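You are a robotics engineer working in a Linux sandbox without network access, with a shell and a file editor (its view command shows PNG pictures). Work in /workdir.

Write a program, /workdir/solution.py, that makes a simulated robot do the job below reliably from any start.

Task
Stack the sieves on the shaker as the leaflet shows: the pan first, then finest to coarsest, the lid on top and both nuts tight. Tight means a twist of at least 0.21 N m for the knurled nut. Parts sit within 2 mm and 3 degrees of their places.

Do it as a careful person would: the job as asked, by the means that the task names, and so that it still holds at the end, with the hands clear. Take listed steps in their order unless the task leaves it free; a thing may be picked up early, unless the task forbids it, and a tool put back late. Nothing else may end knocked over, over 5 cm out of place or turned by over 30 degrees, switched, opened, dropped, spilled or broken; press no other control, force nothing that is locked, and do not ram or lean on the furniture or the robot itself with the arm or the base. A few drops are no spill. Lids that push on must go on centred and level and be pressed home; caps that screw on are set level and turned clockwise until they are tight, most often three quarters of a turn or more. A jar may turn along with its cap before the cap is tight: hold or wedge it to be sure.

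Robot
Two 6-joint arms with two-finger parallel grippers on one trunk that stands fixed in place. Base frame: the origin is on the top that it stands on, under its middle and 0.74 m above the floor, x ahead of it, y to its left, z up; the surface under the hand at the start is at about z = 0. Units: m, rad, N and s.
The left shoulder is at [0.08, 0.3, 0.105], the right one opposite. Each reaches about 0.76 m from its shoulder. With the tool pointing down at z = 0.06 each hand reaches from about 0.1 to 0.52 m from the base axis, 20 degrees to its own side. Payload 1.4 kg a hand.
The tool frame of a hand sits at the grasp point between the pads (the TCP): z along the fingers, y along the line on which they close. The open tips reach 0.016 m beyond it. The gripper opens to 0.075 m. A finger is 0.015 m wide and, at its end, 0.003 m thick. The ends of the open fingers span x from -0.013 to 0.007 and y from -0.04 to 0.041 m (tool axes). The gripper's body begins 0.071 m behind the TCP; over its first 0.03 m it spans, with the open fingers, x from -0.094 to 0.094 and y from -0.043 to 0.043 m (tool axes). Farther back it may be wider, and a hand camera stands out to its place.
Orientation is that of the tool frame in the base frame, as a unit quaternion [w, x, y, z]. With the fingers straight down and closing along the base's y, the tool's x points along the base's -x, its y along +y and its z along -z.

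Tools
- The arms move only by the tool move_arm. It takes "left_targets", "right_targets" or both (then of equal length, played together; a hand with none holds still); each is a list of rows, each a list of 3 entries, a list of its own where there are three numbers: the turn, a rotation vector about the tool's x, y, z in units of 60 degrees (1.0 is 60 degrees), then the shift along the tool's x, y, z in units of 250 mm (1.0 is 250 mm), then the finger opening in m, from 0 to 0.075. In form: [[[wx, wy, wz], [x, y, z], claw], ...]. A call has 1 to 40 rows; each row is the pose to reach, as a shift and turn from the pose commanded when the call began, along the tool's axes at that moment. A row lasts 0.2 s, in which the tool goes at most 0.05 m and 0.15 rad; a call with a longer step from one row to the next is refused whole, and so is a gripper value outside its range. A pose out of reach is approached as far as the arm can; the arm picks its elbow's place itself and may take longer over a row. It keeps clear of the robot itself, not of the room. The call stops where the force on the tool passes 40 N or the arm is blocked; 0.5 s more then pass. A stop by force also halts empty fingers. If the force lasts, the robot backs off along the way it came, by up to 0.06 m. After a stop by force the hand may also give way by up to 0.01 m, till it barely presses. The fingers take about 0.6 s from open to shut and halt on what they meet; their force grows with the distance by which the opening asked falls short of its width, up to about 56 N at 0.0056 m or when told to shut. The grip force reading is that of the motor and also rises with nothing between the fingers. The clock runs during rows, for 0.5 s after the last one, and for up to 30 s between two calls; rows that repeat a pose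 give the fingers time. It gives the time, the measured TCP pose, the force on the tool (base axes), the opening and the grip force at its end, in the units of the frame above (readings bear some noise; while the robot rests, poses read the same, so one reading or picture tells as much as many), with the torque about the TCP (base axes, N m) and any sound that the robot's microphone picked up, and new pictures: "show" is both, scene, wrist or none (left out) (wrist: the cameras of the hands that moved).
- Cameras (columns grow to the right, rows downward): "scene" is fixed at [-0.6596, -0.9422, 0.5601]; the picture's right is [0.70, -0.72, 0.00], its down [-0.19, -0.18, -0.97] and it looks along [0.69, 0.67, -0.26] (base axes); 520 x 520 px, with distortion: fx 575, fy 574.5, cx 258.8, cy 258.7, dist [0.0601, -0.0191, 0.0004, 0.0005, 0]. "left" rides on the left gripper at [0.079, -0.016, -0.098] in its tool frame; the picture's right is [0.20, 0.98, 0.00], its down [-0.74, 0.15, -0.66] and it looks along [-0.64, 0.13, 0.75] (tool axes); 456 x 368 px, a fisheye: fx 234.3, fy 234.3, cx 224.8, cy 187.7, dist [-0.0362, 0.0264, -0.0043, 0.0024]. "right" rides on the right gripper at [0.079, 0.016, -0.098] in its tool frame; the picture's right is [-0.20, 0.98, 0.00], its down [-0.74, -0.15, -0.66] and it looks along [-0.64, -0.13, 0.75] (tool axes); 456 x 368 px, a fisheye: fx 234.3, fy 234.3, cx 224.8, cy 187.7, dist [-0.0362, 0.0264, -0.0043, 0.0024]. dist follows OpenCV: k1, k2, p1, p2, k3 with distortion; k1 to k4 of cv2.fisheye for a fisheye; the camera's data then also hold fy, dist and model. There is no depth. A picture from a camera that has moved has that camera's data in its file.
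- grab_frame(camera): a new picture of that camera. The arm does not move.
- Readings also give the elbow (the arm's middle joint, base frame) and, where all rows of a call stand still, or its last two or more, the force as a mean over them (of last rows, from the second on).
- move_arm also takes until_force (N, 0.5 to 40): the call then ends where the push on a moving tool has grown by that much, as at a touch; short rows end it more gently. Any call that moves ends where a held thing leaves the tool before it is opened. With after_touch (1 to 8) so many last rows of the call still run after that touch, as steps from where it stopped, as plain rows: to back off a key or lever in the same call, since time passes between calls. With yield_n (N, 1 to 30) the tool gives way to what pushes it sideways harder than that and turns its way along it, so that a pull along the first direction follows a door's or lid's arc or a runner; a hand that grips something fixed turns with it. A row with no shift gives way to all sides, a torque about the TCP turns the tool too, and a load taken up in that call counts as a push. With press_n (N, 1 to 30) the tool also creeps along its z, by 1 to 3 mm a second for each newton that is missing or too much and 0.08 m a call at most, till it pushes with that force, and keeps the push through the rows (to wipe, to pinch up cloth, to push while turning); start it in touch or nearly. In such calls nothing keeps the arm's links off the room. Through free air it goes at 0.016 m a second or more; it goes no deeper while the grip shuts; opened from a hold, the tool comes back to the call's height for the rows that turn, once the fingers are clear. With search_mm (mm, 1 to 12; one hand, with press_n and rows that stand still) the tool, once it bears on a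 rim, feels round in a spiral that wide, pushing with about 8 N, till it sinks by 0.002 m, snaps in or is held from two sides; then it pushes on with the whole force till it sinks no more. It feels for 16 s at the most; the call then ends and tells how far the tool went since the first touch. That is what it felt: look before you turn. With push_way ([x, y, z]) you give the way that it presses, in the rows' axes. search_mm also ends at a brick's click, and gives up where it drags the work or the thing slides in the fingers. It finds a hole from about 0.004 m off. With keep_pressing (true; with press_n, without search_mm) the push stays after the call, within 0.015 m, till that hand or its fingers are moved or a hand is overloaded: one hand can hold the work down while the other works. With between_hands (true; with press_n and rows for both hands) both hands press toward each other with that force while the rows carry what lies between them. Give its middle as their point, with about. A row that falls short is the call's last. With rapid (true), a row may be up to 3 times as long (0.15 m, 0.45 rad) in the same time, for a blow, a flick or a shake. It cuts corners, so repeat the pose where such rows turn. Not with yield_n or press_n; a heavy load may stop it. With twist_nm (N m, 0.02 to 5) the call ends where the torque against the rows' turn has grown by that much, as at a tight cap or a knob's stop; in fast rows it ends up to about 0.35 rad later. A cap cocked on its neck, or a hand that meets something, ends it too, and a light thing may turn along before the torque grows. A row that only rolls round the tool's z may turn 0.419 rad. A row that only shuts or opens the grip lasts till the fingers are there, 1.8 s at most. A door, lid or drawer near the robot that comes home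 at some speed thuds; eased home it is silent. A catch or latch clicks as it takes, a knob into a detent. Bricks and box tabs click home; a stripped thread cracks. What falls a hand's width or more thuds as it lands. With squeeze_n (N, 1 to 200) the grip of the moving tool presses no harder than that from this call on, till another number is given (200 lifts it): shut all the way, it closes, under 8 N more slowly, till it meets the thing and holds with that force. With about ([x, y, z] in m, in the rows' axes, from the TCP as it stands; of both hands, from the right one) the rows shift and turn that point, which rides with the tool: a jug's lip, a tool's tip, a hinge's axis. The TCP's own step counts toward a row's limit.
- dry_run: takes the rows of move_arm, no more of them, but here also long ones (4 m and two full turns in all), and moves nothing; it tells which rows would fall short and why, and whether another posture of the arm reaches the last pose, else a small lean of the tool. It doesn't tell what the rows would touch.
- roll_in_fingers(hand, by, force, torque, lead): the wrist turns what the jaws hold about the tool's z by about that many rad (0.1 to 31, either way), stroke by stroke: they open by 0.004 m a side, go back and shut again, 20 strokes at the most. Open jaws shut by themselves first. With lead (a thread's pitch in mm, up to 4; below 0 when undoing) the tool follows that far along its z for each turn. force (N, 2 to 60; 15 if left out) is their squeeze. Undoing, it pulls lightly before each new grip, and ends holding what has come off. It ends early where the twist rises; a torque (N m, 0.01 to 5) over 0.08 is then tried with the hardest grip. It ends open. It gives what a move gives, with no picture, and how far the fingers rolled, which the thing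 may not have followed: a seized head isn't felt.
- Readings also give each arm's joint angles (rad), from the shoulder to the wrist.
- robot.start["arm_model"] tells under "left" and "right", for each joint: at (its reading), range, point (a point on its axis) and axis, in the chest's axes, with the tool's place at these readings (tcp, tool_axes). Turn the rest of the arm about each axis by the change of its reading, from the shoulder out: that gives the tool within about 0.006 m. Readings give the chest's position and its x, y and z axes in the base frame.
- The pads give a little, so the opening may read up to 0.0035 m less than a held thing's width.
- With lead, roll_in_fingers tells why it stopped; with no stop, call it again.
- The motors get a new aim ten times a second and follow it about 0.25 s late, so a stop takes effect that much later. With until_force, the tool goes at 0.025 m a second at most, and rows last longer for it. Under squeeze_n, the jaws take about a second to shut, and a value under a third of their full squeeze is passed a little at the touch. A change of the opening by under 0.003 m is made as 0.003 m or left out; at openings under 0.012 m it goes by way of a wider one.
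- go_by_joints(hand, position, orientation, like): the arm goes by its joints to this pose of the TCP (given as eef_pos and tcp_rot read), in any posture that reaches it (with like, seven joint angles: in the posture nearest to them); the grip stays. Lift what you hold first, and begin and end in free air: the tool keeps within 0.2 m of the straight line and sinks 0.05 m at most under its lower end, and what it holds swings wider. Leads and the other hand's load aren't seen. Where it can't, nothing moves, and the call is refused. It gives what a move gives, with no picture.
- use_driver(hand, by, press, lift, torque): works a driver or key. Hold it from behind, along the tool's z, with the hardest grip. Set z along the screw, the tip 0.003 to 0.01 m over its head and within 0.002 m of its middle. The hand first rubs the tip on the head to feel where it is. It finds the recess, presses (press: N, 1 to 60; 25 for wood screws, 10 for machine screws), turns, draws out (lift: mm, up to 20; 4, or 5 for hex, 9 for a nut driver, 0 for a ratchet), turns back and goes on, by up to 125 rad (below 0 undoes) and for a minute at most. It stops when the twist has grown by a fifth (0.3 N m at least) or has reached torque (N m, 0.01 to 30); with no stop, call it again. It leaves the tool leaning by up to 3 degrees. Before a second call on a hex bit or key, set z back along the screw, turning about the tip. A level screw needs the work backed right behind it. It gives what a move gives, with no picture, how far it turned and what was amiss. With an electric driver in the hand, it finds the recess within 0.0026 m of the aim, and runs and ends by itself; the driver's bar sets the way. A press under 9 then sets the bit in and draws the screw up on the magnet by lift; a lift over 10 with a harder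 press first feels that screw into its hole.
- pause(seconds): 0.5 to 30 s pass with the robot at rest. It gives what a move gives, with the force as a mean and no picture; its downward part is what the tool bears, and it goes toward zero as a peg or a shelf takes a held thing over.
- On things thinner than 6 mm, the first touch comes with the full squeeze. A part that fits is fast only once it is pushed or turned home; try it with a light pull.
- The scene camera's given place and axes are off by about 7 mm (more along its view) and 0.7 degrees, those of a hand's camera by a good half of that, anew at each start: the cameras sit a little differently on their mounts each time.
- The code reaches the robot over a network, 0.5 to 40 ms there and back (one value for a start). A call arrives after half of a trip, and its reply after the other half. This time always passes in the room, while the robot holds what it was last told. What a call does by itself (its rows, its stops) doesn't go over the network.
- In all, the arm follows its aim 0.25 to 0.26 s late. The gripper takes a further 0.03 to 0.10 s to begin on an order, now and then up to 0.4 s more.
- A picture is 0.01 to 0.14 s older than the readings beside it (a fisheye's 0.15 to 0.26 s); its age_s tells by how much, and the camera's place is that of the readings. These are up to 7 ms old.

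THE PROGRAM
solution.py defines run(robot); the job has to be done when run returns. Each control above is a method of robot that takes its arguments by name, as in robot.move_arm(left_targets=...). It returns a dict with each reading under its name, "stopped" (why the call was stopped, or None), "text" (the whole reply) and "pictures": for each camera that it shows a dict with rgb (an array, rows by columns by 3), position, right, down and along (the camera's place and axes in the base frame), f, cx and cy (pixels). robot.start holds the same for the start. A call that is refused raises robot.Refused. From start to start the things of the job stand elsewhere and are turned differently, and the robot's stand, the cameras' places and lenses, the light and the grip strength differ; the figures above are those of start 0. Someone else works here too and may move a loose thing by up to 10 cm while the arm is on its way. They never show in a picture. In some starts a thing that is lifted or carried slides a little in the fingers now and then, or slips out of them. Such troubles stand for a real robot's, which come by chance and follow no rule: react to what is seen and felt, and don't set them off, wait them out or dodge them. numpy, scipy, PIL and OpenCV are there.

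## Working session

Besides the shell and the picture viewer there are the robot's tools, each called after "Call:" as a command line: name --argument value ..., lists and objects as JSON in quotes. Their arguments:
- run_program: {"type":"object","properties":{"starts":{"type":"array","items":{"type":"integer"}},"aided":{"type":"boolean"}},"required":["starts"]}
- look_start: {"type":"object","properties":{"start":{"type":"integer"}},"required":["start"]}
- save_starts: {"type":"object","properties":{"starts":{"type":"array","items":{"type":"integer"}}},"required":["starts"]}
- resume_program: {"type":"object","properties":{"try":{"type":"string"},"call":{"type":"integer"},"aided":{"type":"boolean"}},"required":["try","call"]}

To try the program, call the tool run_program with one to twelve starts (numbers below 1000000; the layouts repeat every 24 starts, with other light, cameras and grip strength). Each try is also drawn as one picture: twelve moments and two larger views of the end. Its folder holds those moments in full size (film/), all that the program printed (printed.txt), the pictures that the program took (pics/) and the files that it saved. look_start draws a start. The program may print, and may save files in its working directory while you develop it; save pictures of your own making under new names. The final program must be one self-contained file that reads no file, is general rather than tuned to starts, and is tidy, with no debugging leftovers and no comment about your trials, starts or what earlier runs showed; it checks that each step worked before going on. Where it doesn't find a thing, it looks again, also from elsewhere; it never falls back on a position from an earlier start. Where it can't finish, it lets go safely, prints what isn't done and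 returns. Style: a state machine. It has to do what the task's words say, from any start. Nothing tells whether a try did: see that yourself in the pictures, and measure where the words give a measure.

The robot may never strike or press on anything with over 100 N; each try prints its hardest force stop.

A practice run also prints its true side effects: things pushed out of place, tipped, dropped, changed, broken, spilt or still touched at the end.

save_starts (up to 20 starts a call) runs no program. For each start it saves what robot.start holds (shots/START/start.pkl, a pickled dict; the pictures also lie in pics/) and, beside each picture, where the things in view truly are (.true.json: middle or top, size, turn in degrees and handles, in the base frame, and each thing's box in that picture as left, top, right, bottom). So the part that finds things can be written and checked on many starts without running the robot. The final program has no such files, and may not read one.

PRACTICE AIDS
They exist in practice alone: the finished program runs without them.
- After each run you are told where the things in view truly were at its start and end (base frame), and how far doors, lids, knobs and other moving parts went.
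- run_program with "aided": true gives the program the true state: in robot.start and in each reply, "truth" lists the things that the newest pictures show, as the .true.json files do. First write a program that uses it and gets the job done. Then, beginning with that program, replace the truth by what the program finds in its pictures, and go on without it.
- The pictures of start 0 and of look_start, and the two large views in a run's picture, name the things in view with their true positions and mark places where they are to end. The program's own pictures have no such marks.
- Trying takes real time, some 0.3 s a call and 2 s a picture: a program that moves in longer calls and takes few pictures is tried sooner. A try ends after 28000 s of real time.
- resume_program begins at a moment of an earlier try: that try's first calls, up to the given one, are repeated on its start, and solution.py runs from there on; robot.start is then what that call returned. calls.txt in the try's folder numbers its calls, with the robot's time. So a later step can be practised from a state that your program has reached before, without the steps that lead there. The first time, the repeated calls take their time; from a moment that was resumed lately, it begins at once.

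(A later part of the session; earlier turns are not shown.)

```bash
cd /workdir; cat dev/src/50_arm.py dev/src/30_models.py
```

```text
# ------------------------------------------------------------------ moving a soft arm

STIFFNESS = np.array([80, 80, 80, 10, 10, 10])  # of the joints, N m per rad
DROOP = np.radians([0, 0.1, 0.18, 0.15, 0, 0.07])  # how far the joints of a bare arm rest from their command
SHAKE = np.array([1, 1, -1, 1, -1, 1])  # joints shaken with these signs keep the hand nearly still


class Setback(Exception):
    """A step did not go as planned; the state machine decides how to go on."""


def read_joints(reply, side):
    angles, sign = reply[side + '_joint angles'], SIDES[side]
    return np.array([-sign * angles[0], angles[1], angles[3], angles[4], sign * (angles[5] - np.pi / 2), sign * angles[6]])


def read_pose(reply, side):
    pose = shift(reply[side + '_eef_pos'])
    pose[:3, :3] = Rotation.from_quat(np.roll(reply[side + '_tcp_rot'], -1)).as_matrix()
    return pose


class Arm:
    """Moves one arm to true tool poses, making up for the friction and the sag of its joints."""

    def __init__(self, robot, world, side):
        self.robot, self.world, self.side = robot, world, side
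        self.reply = robot.start
        self.opening = 0.075
        self.squeeze = 200
        self.droop = DROOP
        self.weight, self.weight_at = 0.0, np.zeros(3)  # of the load, and where in the tool frame it hangs
        self.command = self.joints  # joint angles that the motors aim at
        self.anchored = False  # whether that is known exactly

    @property
    def joints(self):
        return self.world.joints[self.side]

    @property
    def tool(self):
        return self.world.tool(self.side)

    @property
    def gap(self):
        return self.reply[self.side + '_finger_gap']

    @property
    def stick(self):
        """How far each joint trails its command through friction."""
        return np.radians([0.45, 0.9 + 0.65 * np.sin(self.joints[1]), 1.15, 1.1, 0.8, 0.75])

    def sag(self, q):
        """How far each joint gives way to gravity."""
        heights = carry(forward(self.side, q + 1e-6 * np.eye(7, 6, -1)), [self.weight_at])[:, 0, 2]
        return self.droop - self.weight * (heights[1:] - heights[0]) / 1e-6 / STIFFNESS

    def take_in(self, reply):
        self.reply = reply
        for side in SIDES:
            self.world.arm_moved(side, read_joints(reply, side))

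    def anchor(self):
        """Make the motors aim at a known pose, at which the arm stays as it is."""
        self.command, self.anchored = self.joints - self.sag(self.joints), False
        pose = forward(self.side, self.command)
        with suppress(self.robot.Refused):
            self.take_in(self.robot.go_by_joints(
                hand=self.side, position=pose[:3, 3].tolist(), like=list(self.reply[self.side + '_joint angles']),
                orientation=np.roll(Rotation.from_matrix(pose[:3, :3]).as_quat(), 1).tolist()))
            self.anchored = True

    def play(self, commands, **options):
        """Send joint commands, one for each row; returns why the arm stopped, or None."""
        if not np.isfinite(commands).all():
            raise Setback('a pose is out of reach')
        steps = [self.command]
        for command in np.clip(commands, JOINT_LOW + 0.003, JOINT_HIGH - 0.003):
            step = step_between(forward(self.side, steps[-1]), forward(self.side, command))
            count = int(max(length(step[:3]) / 0.046, length(step[3:]) / 0.14)) + 1
            steps.extend(np.linspace(steps[-1], command, count + 1)[1:])
        for first in range(1, len(steps), 40):
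            chunk = np.array(steps[first:first + 40])
            moves = inverse(forward(self.side, self.command)) @ forward(self.side, chunk)
            rows = [[(step[3:] / (np.pi / 3)).tolist(), (step[:3] / 0.25).tolist(), float(self.opening)]
                    for step in step_between(np.eye(4), moves)]
            self.take_in(self.robot.move_arm(**{self.side + '_targets': rows}, squeeze_n=self.squeeze, **options))
            self.command = chunk[-1]
            if self.reply['stopped']:
                self.command, self.anchored = backward(self.side, read_pose(self.reply, self.side)), False
                return self.reply['stopped']
            if 'out of reach' in self.reply['text']:
                self.command, self.anchored = self.joints, False
                raise Setback('the arm fell short')
        return None

    def grip(self, opening, squeeze=200):
        self.opening, self.squeeze = opening, squeeze
        self.play([self.command])

    def lead(self, tools, speed):
        """Commands that pass through closely spaced tool poses, leading each joint by its friction."""
        path = np.vstack([self.joints, self.world.joints_for(self.side, tools)[1:]])
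        if not np.isfinite(path).all():
            raise Setback('a pose is out of reach')
        poses = forward(self.side, path)
        steps = step_between(poses[:-1], poses[1:])
        way = np.r_[0, np.cumsum(np.maximum(length(steps[:, :3]), 0.25 * length(steps[:, 3:])) + 1e-9)]
        pace = np.minimum(1, 0.4 * np.arange(1, int(way[-1] / (0.2 * speed)) + 4))
        pace = np.minimum(pace, pace[::-1])
        marks = np.cumsum(pace) / pace.sum() * way[-1]
        stick, last, commands = self.stick, self.joints, []
        lead = np.clip((self.command + self.sag(last) - last) / stick, -1, 1)
        for q in np.stack([np.interp(marks, way, column) for column in path.T], 1):
            lead, last = np.clip(lead + 4 * (q - last) / stick, -1, 1), q
            commands.append(q + 0.8 * lead * stick - self.sag(q))
        return commands

    def swing(self, tools, opening, **options):
        """Set the fingers, then follow tool poses briskly; returns why the arm stopped, or None."""
        self.opening, self.squeeze = opening, 200
        return self.play([self.command] + self.lead(tools, 0.165), **options)

    def sweep(self, tools, speed):
        """Follow tool poses through free air, and come to rest."""
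        commands = self.lead(tools, speed)
        if self.play(commands + commands[-1:] * 2):
            raise Setback(self.reply['stopped'])
        miss = step_between(self.tool, tools[-1])
        if length(miss[:3]) > 0.03 or length(miss[3:]) > 0.15:
            self.anchored = False
            raise Setback('the arm did not get where it was sent')

    def move(self, tool, speed=0.08):
        self.sweep(blend(self.tool, tool, 12), speed)

    def travel(self, stances):
        self.droop = DROOP
        self.sweep(stance_pose(np.vstack([np.linspace(a, b, 20) for a, b in zip(stances, stances[1:])])), 0.15)
        if not self.anchored:
            self.anchor()

    def ease(self, tools, swings=9, force=1.6):
        """Creep through tool poses, shaking the joints free of their friction, and let the shake die away."""
        path = self.world.joints_for(self.side, np.reshape(tools, (-1, 4, 4)))
        sizes = np.r_[np.full(len(path) - 1, 1.3), np.linspace(force if len(path) == 1 else 1.3, 0.65, swings)]
        centres = np.vstack([path] + [path[-1]] * (swings - 1)) - self.sag(path[-1])
        commands = centres + (sizes * (-1) ** np.arange(len(sizes)))[:, None] * SHAKE * self.stick
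        if self.play(np.vstack([np.repeat(commands, 2, 0), centres[-1], centres[-1]])):
            raise Setback(self.reply['stopped'])
        return self.joints - path[-1]

    def settle(self, tool, tries=1):
        """Come to rest at a pose in free air, and learn how the joints droop there."""
        for _ in range(tries):
            self.droop = np.clip(self.droop + 0.8 * self.ease(tool), -0.04, 0.04)
            miss = step_between(self.tool, tool)
            if length(miss[:2]) < 0.001 and abs(miss[2]) < 0.002:
                break

    def unload(self, tool):
        """Stay at a pose, and let what is under the held part take over its weight and a little more."""
        self.weight = -0.5
        self.ease(tool, 4, 1.3)

    def shoulder_angle(self, pose, depth):
        """The turn of the shoulder that lowers a pose by this much."""
        shoulder = link_frames(self.side, self.joints)[0]
        return depth / np.cross(pose[:3, 3] - shoulder[:3, 3], shoulder[:3, Y])[Z]

    def dipped(self, pose, depth):
        shoulder = link_frames(self.side, self.joints)[0]
        return shoulder @ turn(Y, self.shoulder_angle(pose, depth)) @ inverse(shoulder) @ pose

    def dip(self, depth):
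        """Lower the hand by the shoulder alone, while friction holds the other joints still."""
        step = np.eye(6)[1] * (self.shoulder_angle(self.tool, depth) + self.stick[1])
        if self.play(self.command + np.outer((0.4, 0.6, 0.8, 1, 1), step)):
            raise Setback(self.reply['stopped'])


# ------------------------------------------------------------------ what the things look like

# A tint says how brightness, red minus green and green minus blue change towards the inside of an edge.
DARK, BRIGHT, ANY = (-1, 0, 0), (1, 0, 0), (1, 1.5, 1.5)
BRASS, GREYER, DARK_GREY = (-0.3, 0.6, 1.2), (-0.3, -1.2, -1.6), (-0.8, -0.8, -1.1)
BAND_TINT = {'blue sieve': (0, -0.33, -0.94), 'green sieve': (0, -0.73, 0.68), 'yellow sieve': (0, 0.24, 0.97),
             'red sieve': (0, 1, 0), 'black sieve': DARK}
# Radius and height of the circles that show on the rounded edges of the things.
CIRCLES = {
    'bore': [0.0502, 0.0335], 'band top': [0.0519, 0.0328], 'band foot': [0.0519, 0.0089], 'pan top': [0.0518, 0.0332],
    'pan rim': [0.051, 0.0338], 'pan shoulder': [0.0518, 0.0083], 'pan foot': [0.048, 0.0003],
    'disc near': [0.054, 0.0136], 'disc far': [0.0534, 0.0144], 'disc foot': [0.0535, 0.0062],
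    'knob top': [0.0117, 0.0384], 'knob foot': [0.0126, 0.0155],
    'bush near': [0.0117, 0.0215], 'bush far': [0.0114, 0.0225], 'bush foot': [0.0115, 0.0069], 'bush bore': [0.0041, 0.022],
    'nut top': [0.0134, 0.015], 'nut foot': [0.0131, 0.0045], 'nut bore': [0.0041, 0.015], 'collar foot': [0.0085, 0.0008],
    'collar bore': [0.0041, 0.0],
    'seat bore': [0.0497, 0.0533], 'seat top': [0.0555, 0.0533], 'seat floor': [0.0497, 0.045],
    'rod top': [0.0029, 0.2491]}
# Outline of a finger in the tool frame, with y counted from its pad.
FINGER_OUTER = np.array([(0.007, 0.0032, 0.0170), (0.007, 0.0080, -0.010), (0.007, 0.0205, -0.040)])
FINGER_INNER = np.array([(0.007, 0.0004, 0.0174), (-0.0057, 0.0, 0.016), (-0.0521, 0.0028, -0.035)])


def solids(name):
    """Upright cylinders (x, y, radius, bottom, top) that make up a thing, in its own frame."""
    if name in NUTS:
        return [(0, 0, NUT_R, COLLAR_H, NUT_H), (0, 0, COLLAR_R, 0, COLLAR_H)]
    if name == 'lid':
        return ([(0, 0, LID_R, LID_SKIRT, LID_TOP), (0, 0, 0.049, 0, LID_SKIRT), (0, 0, KNOB_R, LID_TOP, KNOB_TOP)]
                + [(x, 0, BUSH_R, LID_SKIRT, BUSH_TOP) for x in (-ROD_Y, ROD_Y)])
    if name == 'shaker':
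        return [(0, 0, PLATE_X, 0, PLATE_TOP)] + [(0, y, ROD_R, 0, ROD_TOP) for y in (-ROD_Y, ROD_Y)]
    return [(0, 0, RING_R, RING_SKIRT - 0.002, RING_H), (0, 0, 0.049, 0, RING_SKIRT)]


def lowest(name, pose):
    """The height of a thing's lowest point."""
    return min(carry(pose, [(x, y, bottom), (x, y, top)])[:, 2].min() - radius * np.sin(lean_of(pose))
               for x, y, radius, bottom, top in solids(name))


def edge(points, along, inward, tint):
    """Samples of an edge: the point, the stretch that it stands for, the way to the inside (or 0) and the tint."""
    return np.stack(np.broadcast_arrays(points, along, np.asarray(inward, float), np.asarray(tint, float)), 1)


def line(start, end, inward, tint, count):
    start, end = np.asarray(start, float), np.asarray(end, float)
    along = (end - start) / count
    return edge(start + (np.arange(count)[:, None] + 0.5) * along, along, inward, tint)


def arc(eye, circle, facing, inward, tint, count, centre=(0, 0)):
    """One of the CIRCLES: its near side (facing 1), far side (-1) or all of it (0); inward is (to the axis, up)."""
    radius, height = CIRCLES[circle]
    angle = (np.arange(count) + 0.5) * 2 * np.pi / count
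    out = np.c_[np.cos(angle), np.sin(angle), np.zeros(count)]
    points = np.r_[centre, height] + radius * out
    samples = edge(points, np.cross(UP, out) * radius * 2 * np.pi / count, inward[1] * UP - inward[0] * out, tint)
    return samples[facing * (out * (eye - points)).sum(1) >= abs(facing) * 0.08 * length(eye - points)]


def flanks(eye, centre, radius, bottom, top, tint, count=6):
    """The two outlines of an upright cylinder."""
    to_eye = eye[:2] - centre
    spread = np.arccos(min(radius / length(to_eye), 1))
    lines = []
    for angle in np.arctan2(to_eye[1], to_eye[0]) + np.array([spread, -spread]):
        out = np.array([np.cos(angle), np.sin(angle), 0])
        foot = np.r_[centre, 0] + radius * out
        lines.append(line(foot + bottom * UP, foot + top * UP, -out * (tint != ANY), tint, count))
    return np.vstack(lines)


def ring_edges(name, eye):
    """From afar the near side of the thin rim is one edge only. The pan's wall mirrors the table."""
    close = length(eye) < 0.23
    if name == 'pan' and not close:
        return [arc(eye, 'bore', 0, (1, 0), GREYER, 96)]
    if name == 'pan':
        return [arc(eye, 'bore', 1, (1, 0), DARK_GREY, 96), arc(eye, 'pan top', 1, (0, 1), BRIGHT, 72),
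                arc(eye, 'pan rim', -1, (0, 0), ANY, 96), arc(eye, 'pan shoulder', 1, (0, 0), ANY, 72),
                arc(eye, 'pan foot', 1, (0, 0), ANY, 72), flanks(eye, (0, 0), RING_R, 0.009, 0.032, ANY)]
    bore = arc(eye, 'bore', 0 if close else -1, (1, 0), DARK, 96)
    if name in BAND_TINT:
        tint = BAND_TINT[name]
        return [bore, flanks(eye, (0, 0), RING_R, 0.010, 0.032, tint),
                arc(eye, 'band top', 1, (0, -1), tint, 120), arc(eye, 'band foot', 1, (0, 1), tint, 120)]
    return [bore, flanks(eye, (0, 0), RING_R, 0.009, 0.032, ANY),
            arc(eye, 'band top', 1, (0, 0), ANY, 96), arc(eye, 'band foot', 1, (0, 0), ANY, 96)]


def lid_edges(eye):
    edges = [arc(eye, 'disc near', 1, (0, 1), BRIGHT, 96), arc(eye, 'disc far', -1, (0, 0), ANY, 96),
             arc(eye, 'disc foot', 1, (0, 0), ANY, 72),
             arc(eye, 'knob top', -1, (1, 0), DARK, 30), arc(eye, 'knob foot', 1, (1, 0), DARK, 30),
             flanks(eye, (0, 0), KNOB_R, LID_TOP + 0.003, KNOB_TOP - 0.003, DARK)]
    for centre in (-ROD_Y, 0), (ROD_Y, 0):
        edges += [arc(eye, 'bush near', 1, (0, 1), BRIGHT, 24, centre), arc(eye, 'bush far', -1, (0, 0), ANY, 24, centre),
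                  arc(eye, 'bush foot', 1, (0, 0), ANY, 24, centre), arc(eye, 'bush bore', 0, (1, 0), DARK, 16, centre),
                  flanks(eye, centre, BUSH_R, LID_SKIRT + 0.002, BUSH_TOP - 0.002, ANY)]
    return edges


def nut_edges(eye):
    """Only its outline and its bore show well, from whichever side a nut is seen."""
    circles = [arc(eye, circle, up * np.sign(eye[2] - CIRCLES[circle][1]), (1, up), BRASS, count)
               for circle, up, count in (('nut top', -1, 40), ('nut foot', 1, 40), ('collar foot', 1, 24))]
    outline = np.vstack(circles + [flanks(eye, (0, 0), NUT_R, COLLAR_H + 0.001, NUT_H - 0.001, BRASS, 4),
                                   flanks(eye, (0, 0), COLLAR_R, 0.001, COLLAR_H - 0.001, BRASS, 2)])
    return [outline[unhidden(outline[:, 0], 2 * outline[:, 0] - eye, solids(NUTS[0]))],
            arc(eye, 'nut bore' if eye[2] > COLLAR_H else 'collar bore', 0, (1, 0), (-0.5, -0.3, -0.6), 16)]


def shaker_edges(eye):
    edges = [arc(eye, 'seat bore', 0, (1, 0), (-2, 0, 0), 72), arc(eye, 'seat top', 1, (1, 0), (2, 0, 0), 72),
             arc(eye, 'seat floor', -1, (1, 0), (2, 0, 0), 72)]
    corners = np.array([(1, -1), (1, 1), (-1, 1), (-1, -1)]) * [PLATE_X, PLATE_Y]
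    for start, end in zip(corners, np.roll(corners, -1, 0)):
        out = np.r_[start + end, 0] / length(start + end)
        height = PLATE_FOOT if out[:2] @ (eye[:2] - start) > 0 else PLATE_TOP
        margin = 0.04 * (end - start)
        edges.append(line([*start + margin, height], [*end - margin, height], -out, DARK, 30))
    for y in (-ROD_Y, ROD_Y):
        edges += [flanks(eye, (0, y), ROD_R, 0.06, ROD_TOP - 0.004, ANY, 45),
                  arc(eye, 'rod top', -1 if eye[2] > ROD_TOP else 1, (0, 0), ANY, 10, (0, y))]
    return edges


def finger_edges(gap):
    edges = []
    for sign in (1, -1):
        outer, inner = ((points + [0, gap / 2, 0]) * [1, sign, 1] for points in (FINGER_OUTER, FINGER_INNER))
        edges += [line(outer[0], outer[1], (0, -sign, 0), DARK, 14), line(outer[1], outer[2], (0, -sign, 0), DARK, 20),
                  line(inner[1], inner[2], (0, sign, 0), DARK, 36), line(inner[0], inner[1], (0, sign, 0), DARK, 6),
                  line(inner[0], outer[0], -UP, DARK, 3)]
    return np.vstack(edges)


def hand_hulls(gap):
    """Convex pieces of the hand that its camera sees, in the tool frame."""
    cuts = [(-0.013, 0.003, 0.016), (-0.025, 0.007, -0.01), (-0.075, 0.026, -0.052), (-0.088, 0.026, -0.068)]
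    rings = np.array([[(x, y + gap / 2, z) for x in (back, 0.008) for y in (0, thick)] for back, thick, z in cuts])
    fingers = [np.vstack(rings[k:k + 2]) * [1, sign, 1] for k in range(3) for sign in (1, -1)]
    return fingers + [grid((-0.09, 0.01), np.linspace(-0.05, 0.05, 5), (-0.063, -0.16))]


def unhidden(points, eye, blocks):
    """Which points can be seen from the eye past the cylinders."""
    free = np.ones(len(points), bool)
    sight = eye - points
    for x, y, radius, bottom, top in blocks:
        first, last = np.sort((np.array([[bottom + 0.0006], [top - 0.0006]]) - points[:, 2]) / sight[:, 2], 0).clip(0, 1)
        offset = points[:, :2] - (x, y)
        nearest = np.clip(-(offset * sight[:, :2]).sum(1) / (sight[:, :2] ** 2).sum(1), first, last)
        free &= (last <= first) | (length(offset + nearest[:, None] * sight[:, :2]) > radius - 0.0006)
    return free


def thing_edges(name, eye):
    """The edges of a thing that show from an eye in its own frame."""
    if name in NUTS:
        edges = nut_edges(eye)
    elif name == 'lid':
        edges = lid_edges(eye)
    elif name == 'shaker':
        edges = shaker_edges(eye)
    else:
        edges = ring_edges(name, eye)
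    edges = np.vstack(edges)
    return edges[unhidden(edges[:, 0], eye, solids(name))]
```

```bash
cd /workdir; cat dev/logger.py; cat dev/drop.py; cat dev/replay.py; ls runs | tail -30; cat /tmp/ed.py
```

```text
# ---- development only
import pickle,copy,time,base64,zlib
np.set_printoptions(precision=4,suppress=True,linewidth=200)
TNAME={'sieve pan':'pan','clamp lid':'lid'};TRUTH=[None];TAG=[''];NOW=[0];JOB=[None];COUNT=[0];CALLS=[0];RESUME=[None]
def dump(f,e):
    with open(f,'ab') as h: pickle.dump(e,h)
def note(*a):
    with open('notes.txt','a') as f: print(f'{NOW[0]:6.1f}',*a,file=f)
class Counting:
    def __init__(s,r): s.r=r;s.start=r.start;s.Refused=r.Refused
    def __getattr__(s,n):
        f=getattr(s.r,n)
        def g(**k):
            CALLS[0]+=1
            try: return f(**k)
            except s.Refused as e: note('REFUSED',n,str(e)[:200]);raise
        return g
_look=Eyes.look
def look(self,side,gap,wanted=(),picture=None):
    truth=self.robot.start.get('truth')
    if picture is None:
        r=self.robot.grab_frame(camera=side);picture=r['pictures'][side];truth=r.get('truth');NOW[0]=r.get('t') or NOW[0]
    W=copy.deepcopy(self.world.__dict__)
    e=dict(side=side,gap=gap,wanted=list(wanted),truth=truth,t=NOW[0],world=W,eyes={k:copy.deepcopy(v) for k,v in self.__dict__.items() if k not in('robot','world')},tag=TAG[0],
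           pic={k:(cv2.imencode('.png',v)[1].tobytes() if k=='rgb' else v) for k,v in picture.items()})
    before=set(self.lost);fits=_look(self,side,gap,wanted,picture);job=JOB[0]
    e['fits']={n:dict(f.__dict__) for n,f in fits.items()};e['after']={n:self.world.pose(n) for n in self.world.known};e['lost']=set(self.lost);e['tool']=self.world.tool(side)
    dump('log.pkl',e);TRUTH[0]=truth;s=''
    if job and job.plan and job.plan.name in self.world.known:
        n=job.plan.name;P=self.world.pose(n);t=true_thing(n,P[:3,3])
        if TAG[0] in('line_up','lower','centre','let_go','inspect'): a,b,c=job.misfit(P);o=P[:2,3]-job.target()[:2,3];s+=f' | off {1000*o[0]:.1f},{1000*o[1]:.1f} aside {1000*a:.1f} up {1000*b:.1f} lean {np.degrees(c):.1f}'
        if n in NUTS and n in job.seated: s+=f' left {[float(round(1000*job.thread_left(m),1)) for m in NUTS if m in job.seated]} lid lean {np.degrees(lean_of(self.world.pose("lid"))):.1f} z {self.world.pose("lid")[2,3]:.4f}'
        if t: s+=f" | true {np.array(t['centre'])} yaw {t['yaw']} tilt {t.get('tilt')}"
    note(f'look{COUNT[0]}',side[0],' '.join(f'{n[:3]}:{f.score:.2f}/{f.surprise:.0f}' for n,f in fits.items()),('LOST '+str(self.lost-before-set(UNNAMED))) if self.lost-before-set(UNNAMED) else '',s);COUNT[0]+=1
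    return fits
Eyes.look=look
def true_thing(name,near):
    c=[t for t in TRUTH[0] or [] if TNAME.get(t['name'],t['name'])==('knurled nut' if name in NUTS else name)]
    return min(c,key=lambda t:length(np.array(t['centre'])-near)) if c else None
_take=Arm.take_in
def take_in(self,reply):
    _take(self,reply);NOW[0]=reply.get('t') or NOW[0];TRUTH[0]=reply.get('truth') or TRUTH[0]
    dump('replies.pkl',dict({k:v for k,v in reply.items() if k!='pictures'},side=self.side,tag=TAG[0],command=self.command,tool=self.tool,call=CALLS[0]))
    if reply.get('stopped'): note('STOPPED',reply['stopped'],stance_of(self.tool))
    for line in reply['text'].split('\n'):
        if 'sound' in line or 'heard' in line or 'microphone' in line: note('SOUND',line)
Arm.take_in=take_in
_swing=Arm.swing
def swing(arm,tools,opening,**k):
    h0=stance_of(arm.tool)[3];e0=step_between(tools[0],arm.tool)[:3]*1000;st=_swing(arm,tools,opening,**k);job=JOB[0];r=arm.reply;n=job.plan.name
    if opening<.03:
        h=stance_of(arm.tool)[3];t=true_thing(n,job.world.pose(n)[:3,3]);lid=true_thing('lid',np.zeros(3))
        note(' stroke',job.strokes[n],f'gap {arm.gap} gf',r[arm.side+'_grasp_force'],f'turned {np.degrees(h0-h):.0f} left {1000*job.thread_left(n):.1f}',e0.round(1),(step_between(tools[-1],arm.tool)[:3]*1000).round(1),r[arm.side+'_ft_torque'],'STOP' if st else '',t and (t['centre'][2],t['yaw']),lid and (lid['centre'],lid['tilt']))
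    return st
Arm.swing=swing
def snapshot(job,state):
    bare=lambda o,*skip:{k:v for k,v in o.__dict__.items() if k not in('robot','world')+skip}
    return dict(call=CALLS[0],t=NOW[0],state=state,job=bare(job,'eyes','arms','arm','plan','wake'),plan=job.plan and job.plan.__dict__,side=job.arm.side,world=job.world.__dict__,eyes=bare(job.eyes),
                arms={s:dict(bare(a),reply={k:v for k,v in a.reply.items() if k not in('pictures','truth','arm_model')}) for s,a in job.arms.items()})
def traced(name):
    f=getattr(Job,name)
    def g(self):
        JOB[0]=self;TAG[0]=name;p=self.plan
        dump('snaps.pkl',snapshot(self,name))
        note('>',name,f'#{CALLS[0]}',*((p.name,p.side,f'tilt {stance_of(p.grasp)[4]:.2f} h {p.heading:.2f}->{p.place_heading:.2f} ease {p.ease:.2f}',p.rod,p.spot) if name in('approach','reach_nut') else ()))
        try: return f(self)
        except Exception as e: note('EXC',repr(e));raise
    g.__name__=name;setattr(Job,name,g)
def run(robot):
    for n in 'wake draw_back survey find choose approach take lift put_aside carry bring_over set_down line_up lower centre let_go inspect next_nut reach_nut run_down tighten leave_nut review recover retreat finish'.split():
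        if hasattr(Job,n): traced(n)
    robot=Counting(robot)
    if RESUME[0] is None: return Job(robot).run()
    S=pickle.loads(zlib.decompress(base64.b64decode(RESUME[0])));CALLS[0]=S['call'];NOW[0]=S['t'];TRUTH[0]=robot.start.get('truth')
    def no_init(self,robot,world): self.robot,self.world=robot,world
    Eyes.__init__=no_init
    start=robot.start
    robot.start=dict(S['arms'][S['side']]['reply'],**start)
    job=Job(robot);job.__dict__.update(S['job']);job.world.__dict__.update(S['world']);job.eyes.__dict__.update(S['eyes'])
    for s,a in job.arms.items(): a.__dict__.update(S['arms'][s])
    job.arm=job.arms[S['side']];job.plan=S['plan'] and Plan(**S['plan']);job.wake=getattr(job,S['state'])
    note('resumed',start.get('t'),S['t'],[(read_joints(robot.start,s)-job.world.joints[s]) for s in SIDES])
    job.run()

# ---- drop experiment (development only)
MOST_SETBACKS, MOST_TRIES = 40, 24
_carry=Job.carry;DROPS={};RNG=[None]
def carry_(self):
    if RNG[0] is None:
        RNG[0]=np.random.default_rng(int(self.robot.start['pictures']['left']['rgb'].sum()))
        DROPS.update({n:(2 if n in NUTS else int(RNG[0].random()<RING_P)) for n in PARTS});note('DROPS',DROPS)
    p,arm=self.plan,self.arm;n=p.name
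    if DROPS[n] and p.spot is None and self.misfit(self.world.pose(n))[0]>.06:
        DROPS[n]-=1
        route=self.space(arm.side).route(stance_of(arm.tool),stance_of(self.tool_at(way_in(n)[0])),arm.gap,(n,self.world.in_tool(n)))
        S=np.vstack([np.linspace(a,b,40) for a,b in zip(route,route[1:])]);way=np.r_[0,np.cumsum(length(np.diff(S[:,:3],axis=0)))]
        d=RNG[0].uniform(-.08,.25);k=int(np.searchsorted(way,min(d,.8*way[-1])))
        if k>3: arm.travel([S[0]]+[r for i,r in enumerate(route) if 0<i*40<k]+[S[k]])
        note('DROP',n,'from',self.world.pose(n)[:3,3])
        if n in RINGS:
            arm.grip(0,1);arm.play([arm.command]*8)
            if self.is_gripping(): note('still held');arm.grip(.012);arm.play([arm.command]*3)
        else: arm.grip(handling(n).width+.004);arm.play([arm.command]*2)
        arm.grip(0)
        r=self.robot.grab_frame(camera='scene');dump('drops.pkl',dict(name=n,t=NOW[0],truth=r.get('truth'),frm=self.world.pose(n)))
        note('LANDED',[(t['centre'],t.get('tilt')) for t in r.get('truth') or [] if TNAME.get(t['name'],t['name'])==('knurled nut' if n in NUTS else n)])
        raise Setback('dropped on purpose')
    return _carry(self)
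Job.carry=carry_;RING_P=.3
Job.next_nut=lambda self:self.finish
exec(open('/workdir/dev/lib.py').read())
import copy
def entries(path):
    out=[]
    with open(path,'rb') as f:
        while True:
            try: out.append(pickle.load(f))
            except EOFError: return out
def picture(e):
    p=dict(e['pic']);p['rgb']=cv2.imdecode(np.frombuffer(p['rgb'],np.uint8),1);return p
def restore(e):
    w=World.__new__(World);w.__dict__.update(copy.deepcopy(e['world']))
    y=Eyes.__new__(Eyes);y.__dict__.update(copy.deepcopy(e['eyes']));y.world=w;y.robot=None
    if not hasattr(y,'levels'): y.levels={s:(y.gains[s],levelling_blur(picture(e))) for s in SIDES}
    return w,y
def view_of(e,w,y):
    side=e['side'];v=View(picture(e),*y.levels[side]);v.mask_hand(w.mount(side),e['gap'])
    balls=arm_balls(other(side),w.joints[other(side)]);v.mask_balls(carry(inverse(w.camera(side)),balls[:,:3]),balls[:,3]);y.place_blockers(v,side);return v
def upgrade(w):
    if not hasattr(w,'attitude'):
        w.attitude={n:np.eye(4) for n in PARTS+UNNAMED+['shaker']}
    return w
_restore=restore
def restore(e):
    w,y=_restore(e);upgrade(w)
    if not hasattr(y,'fallen'): y.fallen={}
    return w,y
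def job_of(S):
    job=Job.__new__(Job);S=copy.deepcopy(S);job.__dict__.update(S['job']);job.world=World.__new__(World);job.world.__dict__.update(S['world'])
    job.eyes=Eyes.__new__(Eyes);job.eyes.__dict__.update(S['eyes']);job.eyes.world=job.world;job.arms={}
    for s in SIDES: a=job.arms[s]=Arm.__new__(Arm);a.__dict__.update(S['arms'][s]);a.world=job.world
    job.arm=job.arms[S['side']];job.plan=S['plan'] and Plan(**S['plan']);return job
def snap(run,call,state): return job_of([s for s in entries(f'/workdir/runs/{run}/snaps.pkl') if s['call']==call and s['state']==state][0])
def show_plan(p): return p and f'{p.name} {p.side} tilt {stance_of(p.grasp)[4]:.2f} h {p.heading:.2f}->{p.place_heading:.2f} ease {p.ease:.2f} spot {p.spot} {p.place_tilt}'
021_start16
021_start21
022_start0
023_start0
024_start15
024_start4
025_start26
025_start27
025_start29
025_start30
025_start31
025_start32
025_start33
025_start34
025_start35
025_start37
025_start38
025_start41
026_start24
026_start25
026_start28
026_start36
026_start39
026_start40
026_start42
026_start43
026_start44
026_start45
026_start46
026_start47
def sub(path, old, new, count=1):
    s=open(path).read(); assert s.count(old)>=1,(path,old[:60]); assert count!=1 or s.count(old)==1,(path,old[:60],s.count(old))
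    open(path,'w').write(s.replace(old,new))
g,w,m,v,sp,e,a,p,j=[f'/workdir/dev/src/{n}.py' for n in '10_geometry 20_world 30_models 32_view 40_space 45_eyes 50_arm 60_plans 70_job'.split()]
```

```bash
cd /workdir; for d in runs/025_*; do echo $d; grep -h -c put_aside $d/notes.txt; grep -h Setback $d/printed.txt | cut -c1-150; done; head -40 runs/025_start27/notes.txt
```

```text
runs/025_start26
0
runs/025_start27
0
Setback in lift: stopped in row 8 (left hand): the held thing left the tool; the commanded pose is now the measured one.
Setback in lift: stopped in row 7 (left hand): the held thing left the tool; the commanded pose is now the measured one.
Setback in carry: stopped in row 6 (left hand): the held thing left the tool; the commanded pose is now the measured one.
runs/025_start29
0
runs/025_start30
0
Setback in lift: stopped in row 6 (right hand): the held thing left the tool; the commanded pose is now the measured one.
runs/025_start31
0
runs/025_start32
0
runs/025_start33
0
runs/025_start34
0
runs/025_start35
0
runs/025_start37
0
runs/025_start38
0
Setback in lift: stopped in row 9 (left hand): the held thing left the tool; the commanded pose is now the measured one.
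runs/025_start41
0
   0.0 > wake #0
   0.0 look0 l sha:0.85/1 lid:0.71/1 yel:0.83/0 bla:0.89/0  
   6.7 look1 r lid:0.79/13  
   9.4 > draw_back #2
  15.4 look2 l lid:0.58/2 sha:0.87/19 yel:0.86/1 bla:0.87/0 fir:0.87/0 blu:0.87/0 gre:0.85/1 red:0.90/0  
  21.9 look3 r gre:0.80/5 lid:0.67/0  
  21.9 > survey #9
  29.6 look4 r   
  34.2 look5 l gre:0.72/2 sha:0.88/7 fir:0.89/0 sec:0.88/0 pan:0.63/0  
  34.2 > choose #13
  34.2 > approach #13 pan left tilt 0.62 h -2.36->-1.05 ease 0.93 0 None
  40.0 look6 l pan:0.63/5   | true [ 0.131 -0.126  0.017] yaw 30.0 tilt 0
  40.0 > take #15
  46.8 look7 l pan:0.60/6   | true [ 0.131 -0.126  0.017] yaw 30.0 tilt 0
  52.7 > lift #20
  55.1 look8 l pan:0.59/1   | true [ 0.132 -0.126  0.085] yaw 30.0 tilt 0
  55.1 > carry #22
  59.1 look9 l pan:0.65/1 gre:0.76/1 fir:0.89/0 sec:0.86/0 sha:0.87/2   | true [0.299 0.209 0.096] yaw 105.0 tilt 1
  66.0 > bring_over #26
  68.8 > line_up #27
  68.8 look10 l pan:0.67/0 gre:0.77/1 sha:0.84/2 lid:0.62/8 fir:0.88/0   | off -1.5,1.4 aside 2.1 up 29.9 lean 0.3 | true [0.367 0.212 0.095] yaw 105.0 tilt 0
  76.0 look11 l pan:0.69/0 gre:0.71/1 sha:0.83/1 lid:0.57/2 fir:0.87/0   | off 0.7,1.3 aside 1.4 up 14.7 lean 1.4 | true [0.369 0.212 0.079] yaw 106.0 tilt 1
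  81.3 look12 l pan:0.69/0 gre:0.72/0 sha:0.82/1 lid:0.54/1 fir:0.88/0   | off 1.3,-0.3 aside 1.3 up 14.4 lean 1.3 | true [0.369 0.21  0.079] yaw 106.0 tilt 1
  81.3 > lower #33
  89.0 look13 l pan:0.70/0 gre:0.69/1 sha:0.92/1 fir:0.89/0 lid:0.61/0   | off -0.9,0.7 aside 1.1 up -0.3 lean 0.2 | true [0.368 0.211 0.064] yaw 106.0 tilt 0
  89.0 > centre #37
  94.9 look14 l pan:0.66/0 gre:0.70/0 sha:0.92/0 fir:0.88/0 lid:0.61/0   | off 0.1,0.2 aside 0.2 up -0.2 lean 0.3 | true [0.369 0.21  0.064] yaw 106.0 tilt 0
  94.9 > let_go #40
 101.1 > inspect #43
 101.1 look15 l pan:0.80/1 gre:0.79/1 sha:0.90/0 lid:0.59/3 fir:0.88/0   | off 1.5,-0.2 aside 1.5 up -0.7 lean 0.4 | true [0.369 0.21  0.064] yaw 106.0 tilt 0
 101.1 > choose #44
 101.1 > approach #44 blue sieve left tilt 0.78 h -0.61->0.61 ease 0.81 0 None
 105.2 look16 l blu:0.71/6 bla:0.81/2 gre:0.61/1 yel:0.84/0 sha:0.85/1 fir:0.71/0   | true [0.243 0.364 0.017] yaw -145.0 tilt 0
 105.2 > take #46
 112.3 look17 l blu:0.73/1 bla:0.78/0 pan:0.83/1 yel:0.75/0 sha:0.72/2 gre:0.66/0   | true [0.243 0.364 0.017] yaw -145.0 tilt 0
 119.3 > lift #51
 121.7 look18 l blu:0.76/1 bla:0.84/1 yel:0.82/0 gre:0.74/0 sha:0.91/1 fir:0.73/0   | true [0.242 0.366 0.087] yaw -147.0 tilt 1
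 121.7 > carry #53
 126.2 look19 l blu:0.72/2 red:0.81/2 yel:0.77/0 bla:0.75/0 sha:0.92/7 pan:0.72/1   | true [0.297 0.21  0.118] yaw -77.0 tilt 1
 133.0 > bring_over #57
```

```bash
cd /workdir; for d in runs/0{16,17,18,19,20,21,24,25,26}_*; do [ -f $d/notes.txt ] && awk -v d=$d '/ > /{st=$3; if($3=="approach")part=$5" "$6} /STOPPED.*held thing/{s=$0; sub(/.*measured one/,"",s); r=$0; sub(/.*in row /,"",r); sub(/ .*/,"",r); print d, part, st, "row",r, s}' $d/notes.txt; done
```

```text
runs/019_start15 sieve left lift row 6 
runs/021_start0 red sieve carry row 10 
runs/021_start0 red sieve carry row 7 
runs/021_start0 black sieve lift row 7 
runs/021_start15 red sieve carry row 6 
runs/024_start15 black sieve carry row 14 
runs/025_start27 second nut lift row 8  [ 0.1318  0.03    0.0941 -2.0999  0.7108]
runs/025_start27 second nut lift row 7  [ 0.1585  0.0039  0.0916 -1.1385  0.7196]
runs/025_start27 second nut carry row 6  [ 0.2403  0.0564  0.1898 -0.9291  0.7128]
runs/025_start30 green sieve lift row 6  [ 0.2516 -0.3323  0.0903 -0.9592  0.6246]
runs/025_start38 yellow sieve lift row 9  [0.446  0.2697 0.1058 0.6985 0.6301]
runs/026_start25 blue sieve carry row 17  [0.2574 0.1389 0.1451 0.9556 0.8152]
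runs/026_start25 first nut lift row 7  [ 0.3272 -0.0542  0.093  -0.7866  0.724 ]
runs/026_start25 second nut set_down row 5  [ 0.2223  0.2042  0.0503  0.7841 -0.6009]
runs/026_start25 second nut lift row 8  [ 0.2202  0.206   0.0901 -1.577   0.6762]
runs/026_start25 second nut lift row 8  [0.1812 0.2006 0.0791 1.3082 0.8189]
runs/026_start25 first nut carry row 15  [ 0.2584  0.3592  0.0935  1.5589 -0.6083]
runs/026_start28 red sieve lift row 6  [0.2441 0.5845 0.0947 2.0092 0.6283]
runs/026_start28 first nut lift row 7  [0.304  0.4908 0.0844 1.656  0.6974]
runs/026_start28 second nut carry row 18  [ 0.2273 -0.0461  0.0869 -0.4452 -0.595 ]
runs/026_start40 green sieve lift row 7  [ 0.1269 -0.1382  0.107  -2.1825  0.6565]
runs/026_start42 green sieve lift row 8  [ 0.3531 -0.1642  0.1043  1.136   0.6361]
runs/026_start42 green sieve lift row 9  [ 0.3426 -0.1505  0.1055  1.1359  0.6307]
runs/026_start42 yellow sieve lift row 7  [ 0.404   0.3451  0.1018 -0.8783  0.6301]
runs/026_start42 black sieve lift row 6  [ 0.3963  0.1871  0.0966 -1.1351  0.646 ]
runs/026_start42 lid right lift row 7  [ 0.574  -0.1748  0.1206  1.046   0.8728]
runs/026_start42 lid right lift row 9  [ 0.5722 -0.178   0.126   0.9558  0.8673]
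runs/026_start46 green sieve carry row 13  [0.1393 0.1856 0.1274 2.0027 0.7067]
runs/026_start46 yellow sieve lift row 6  [0.1905 0.1536 0.0913 0.2551 0.6165]
```

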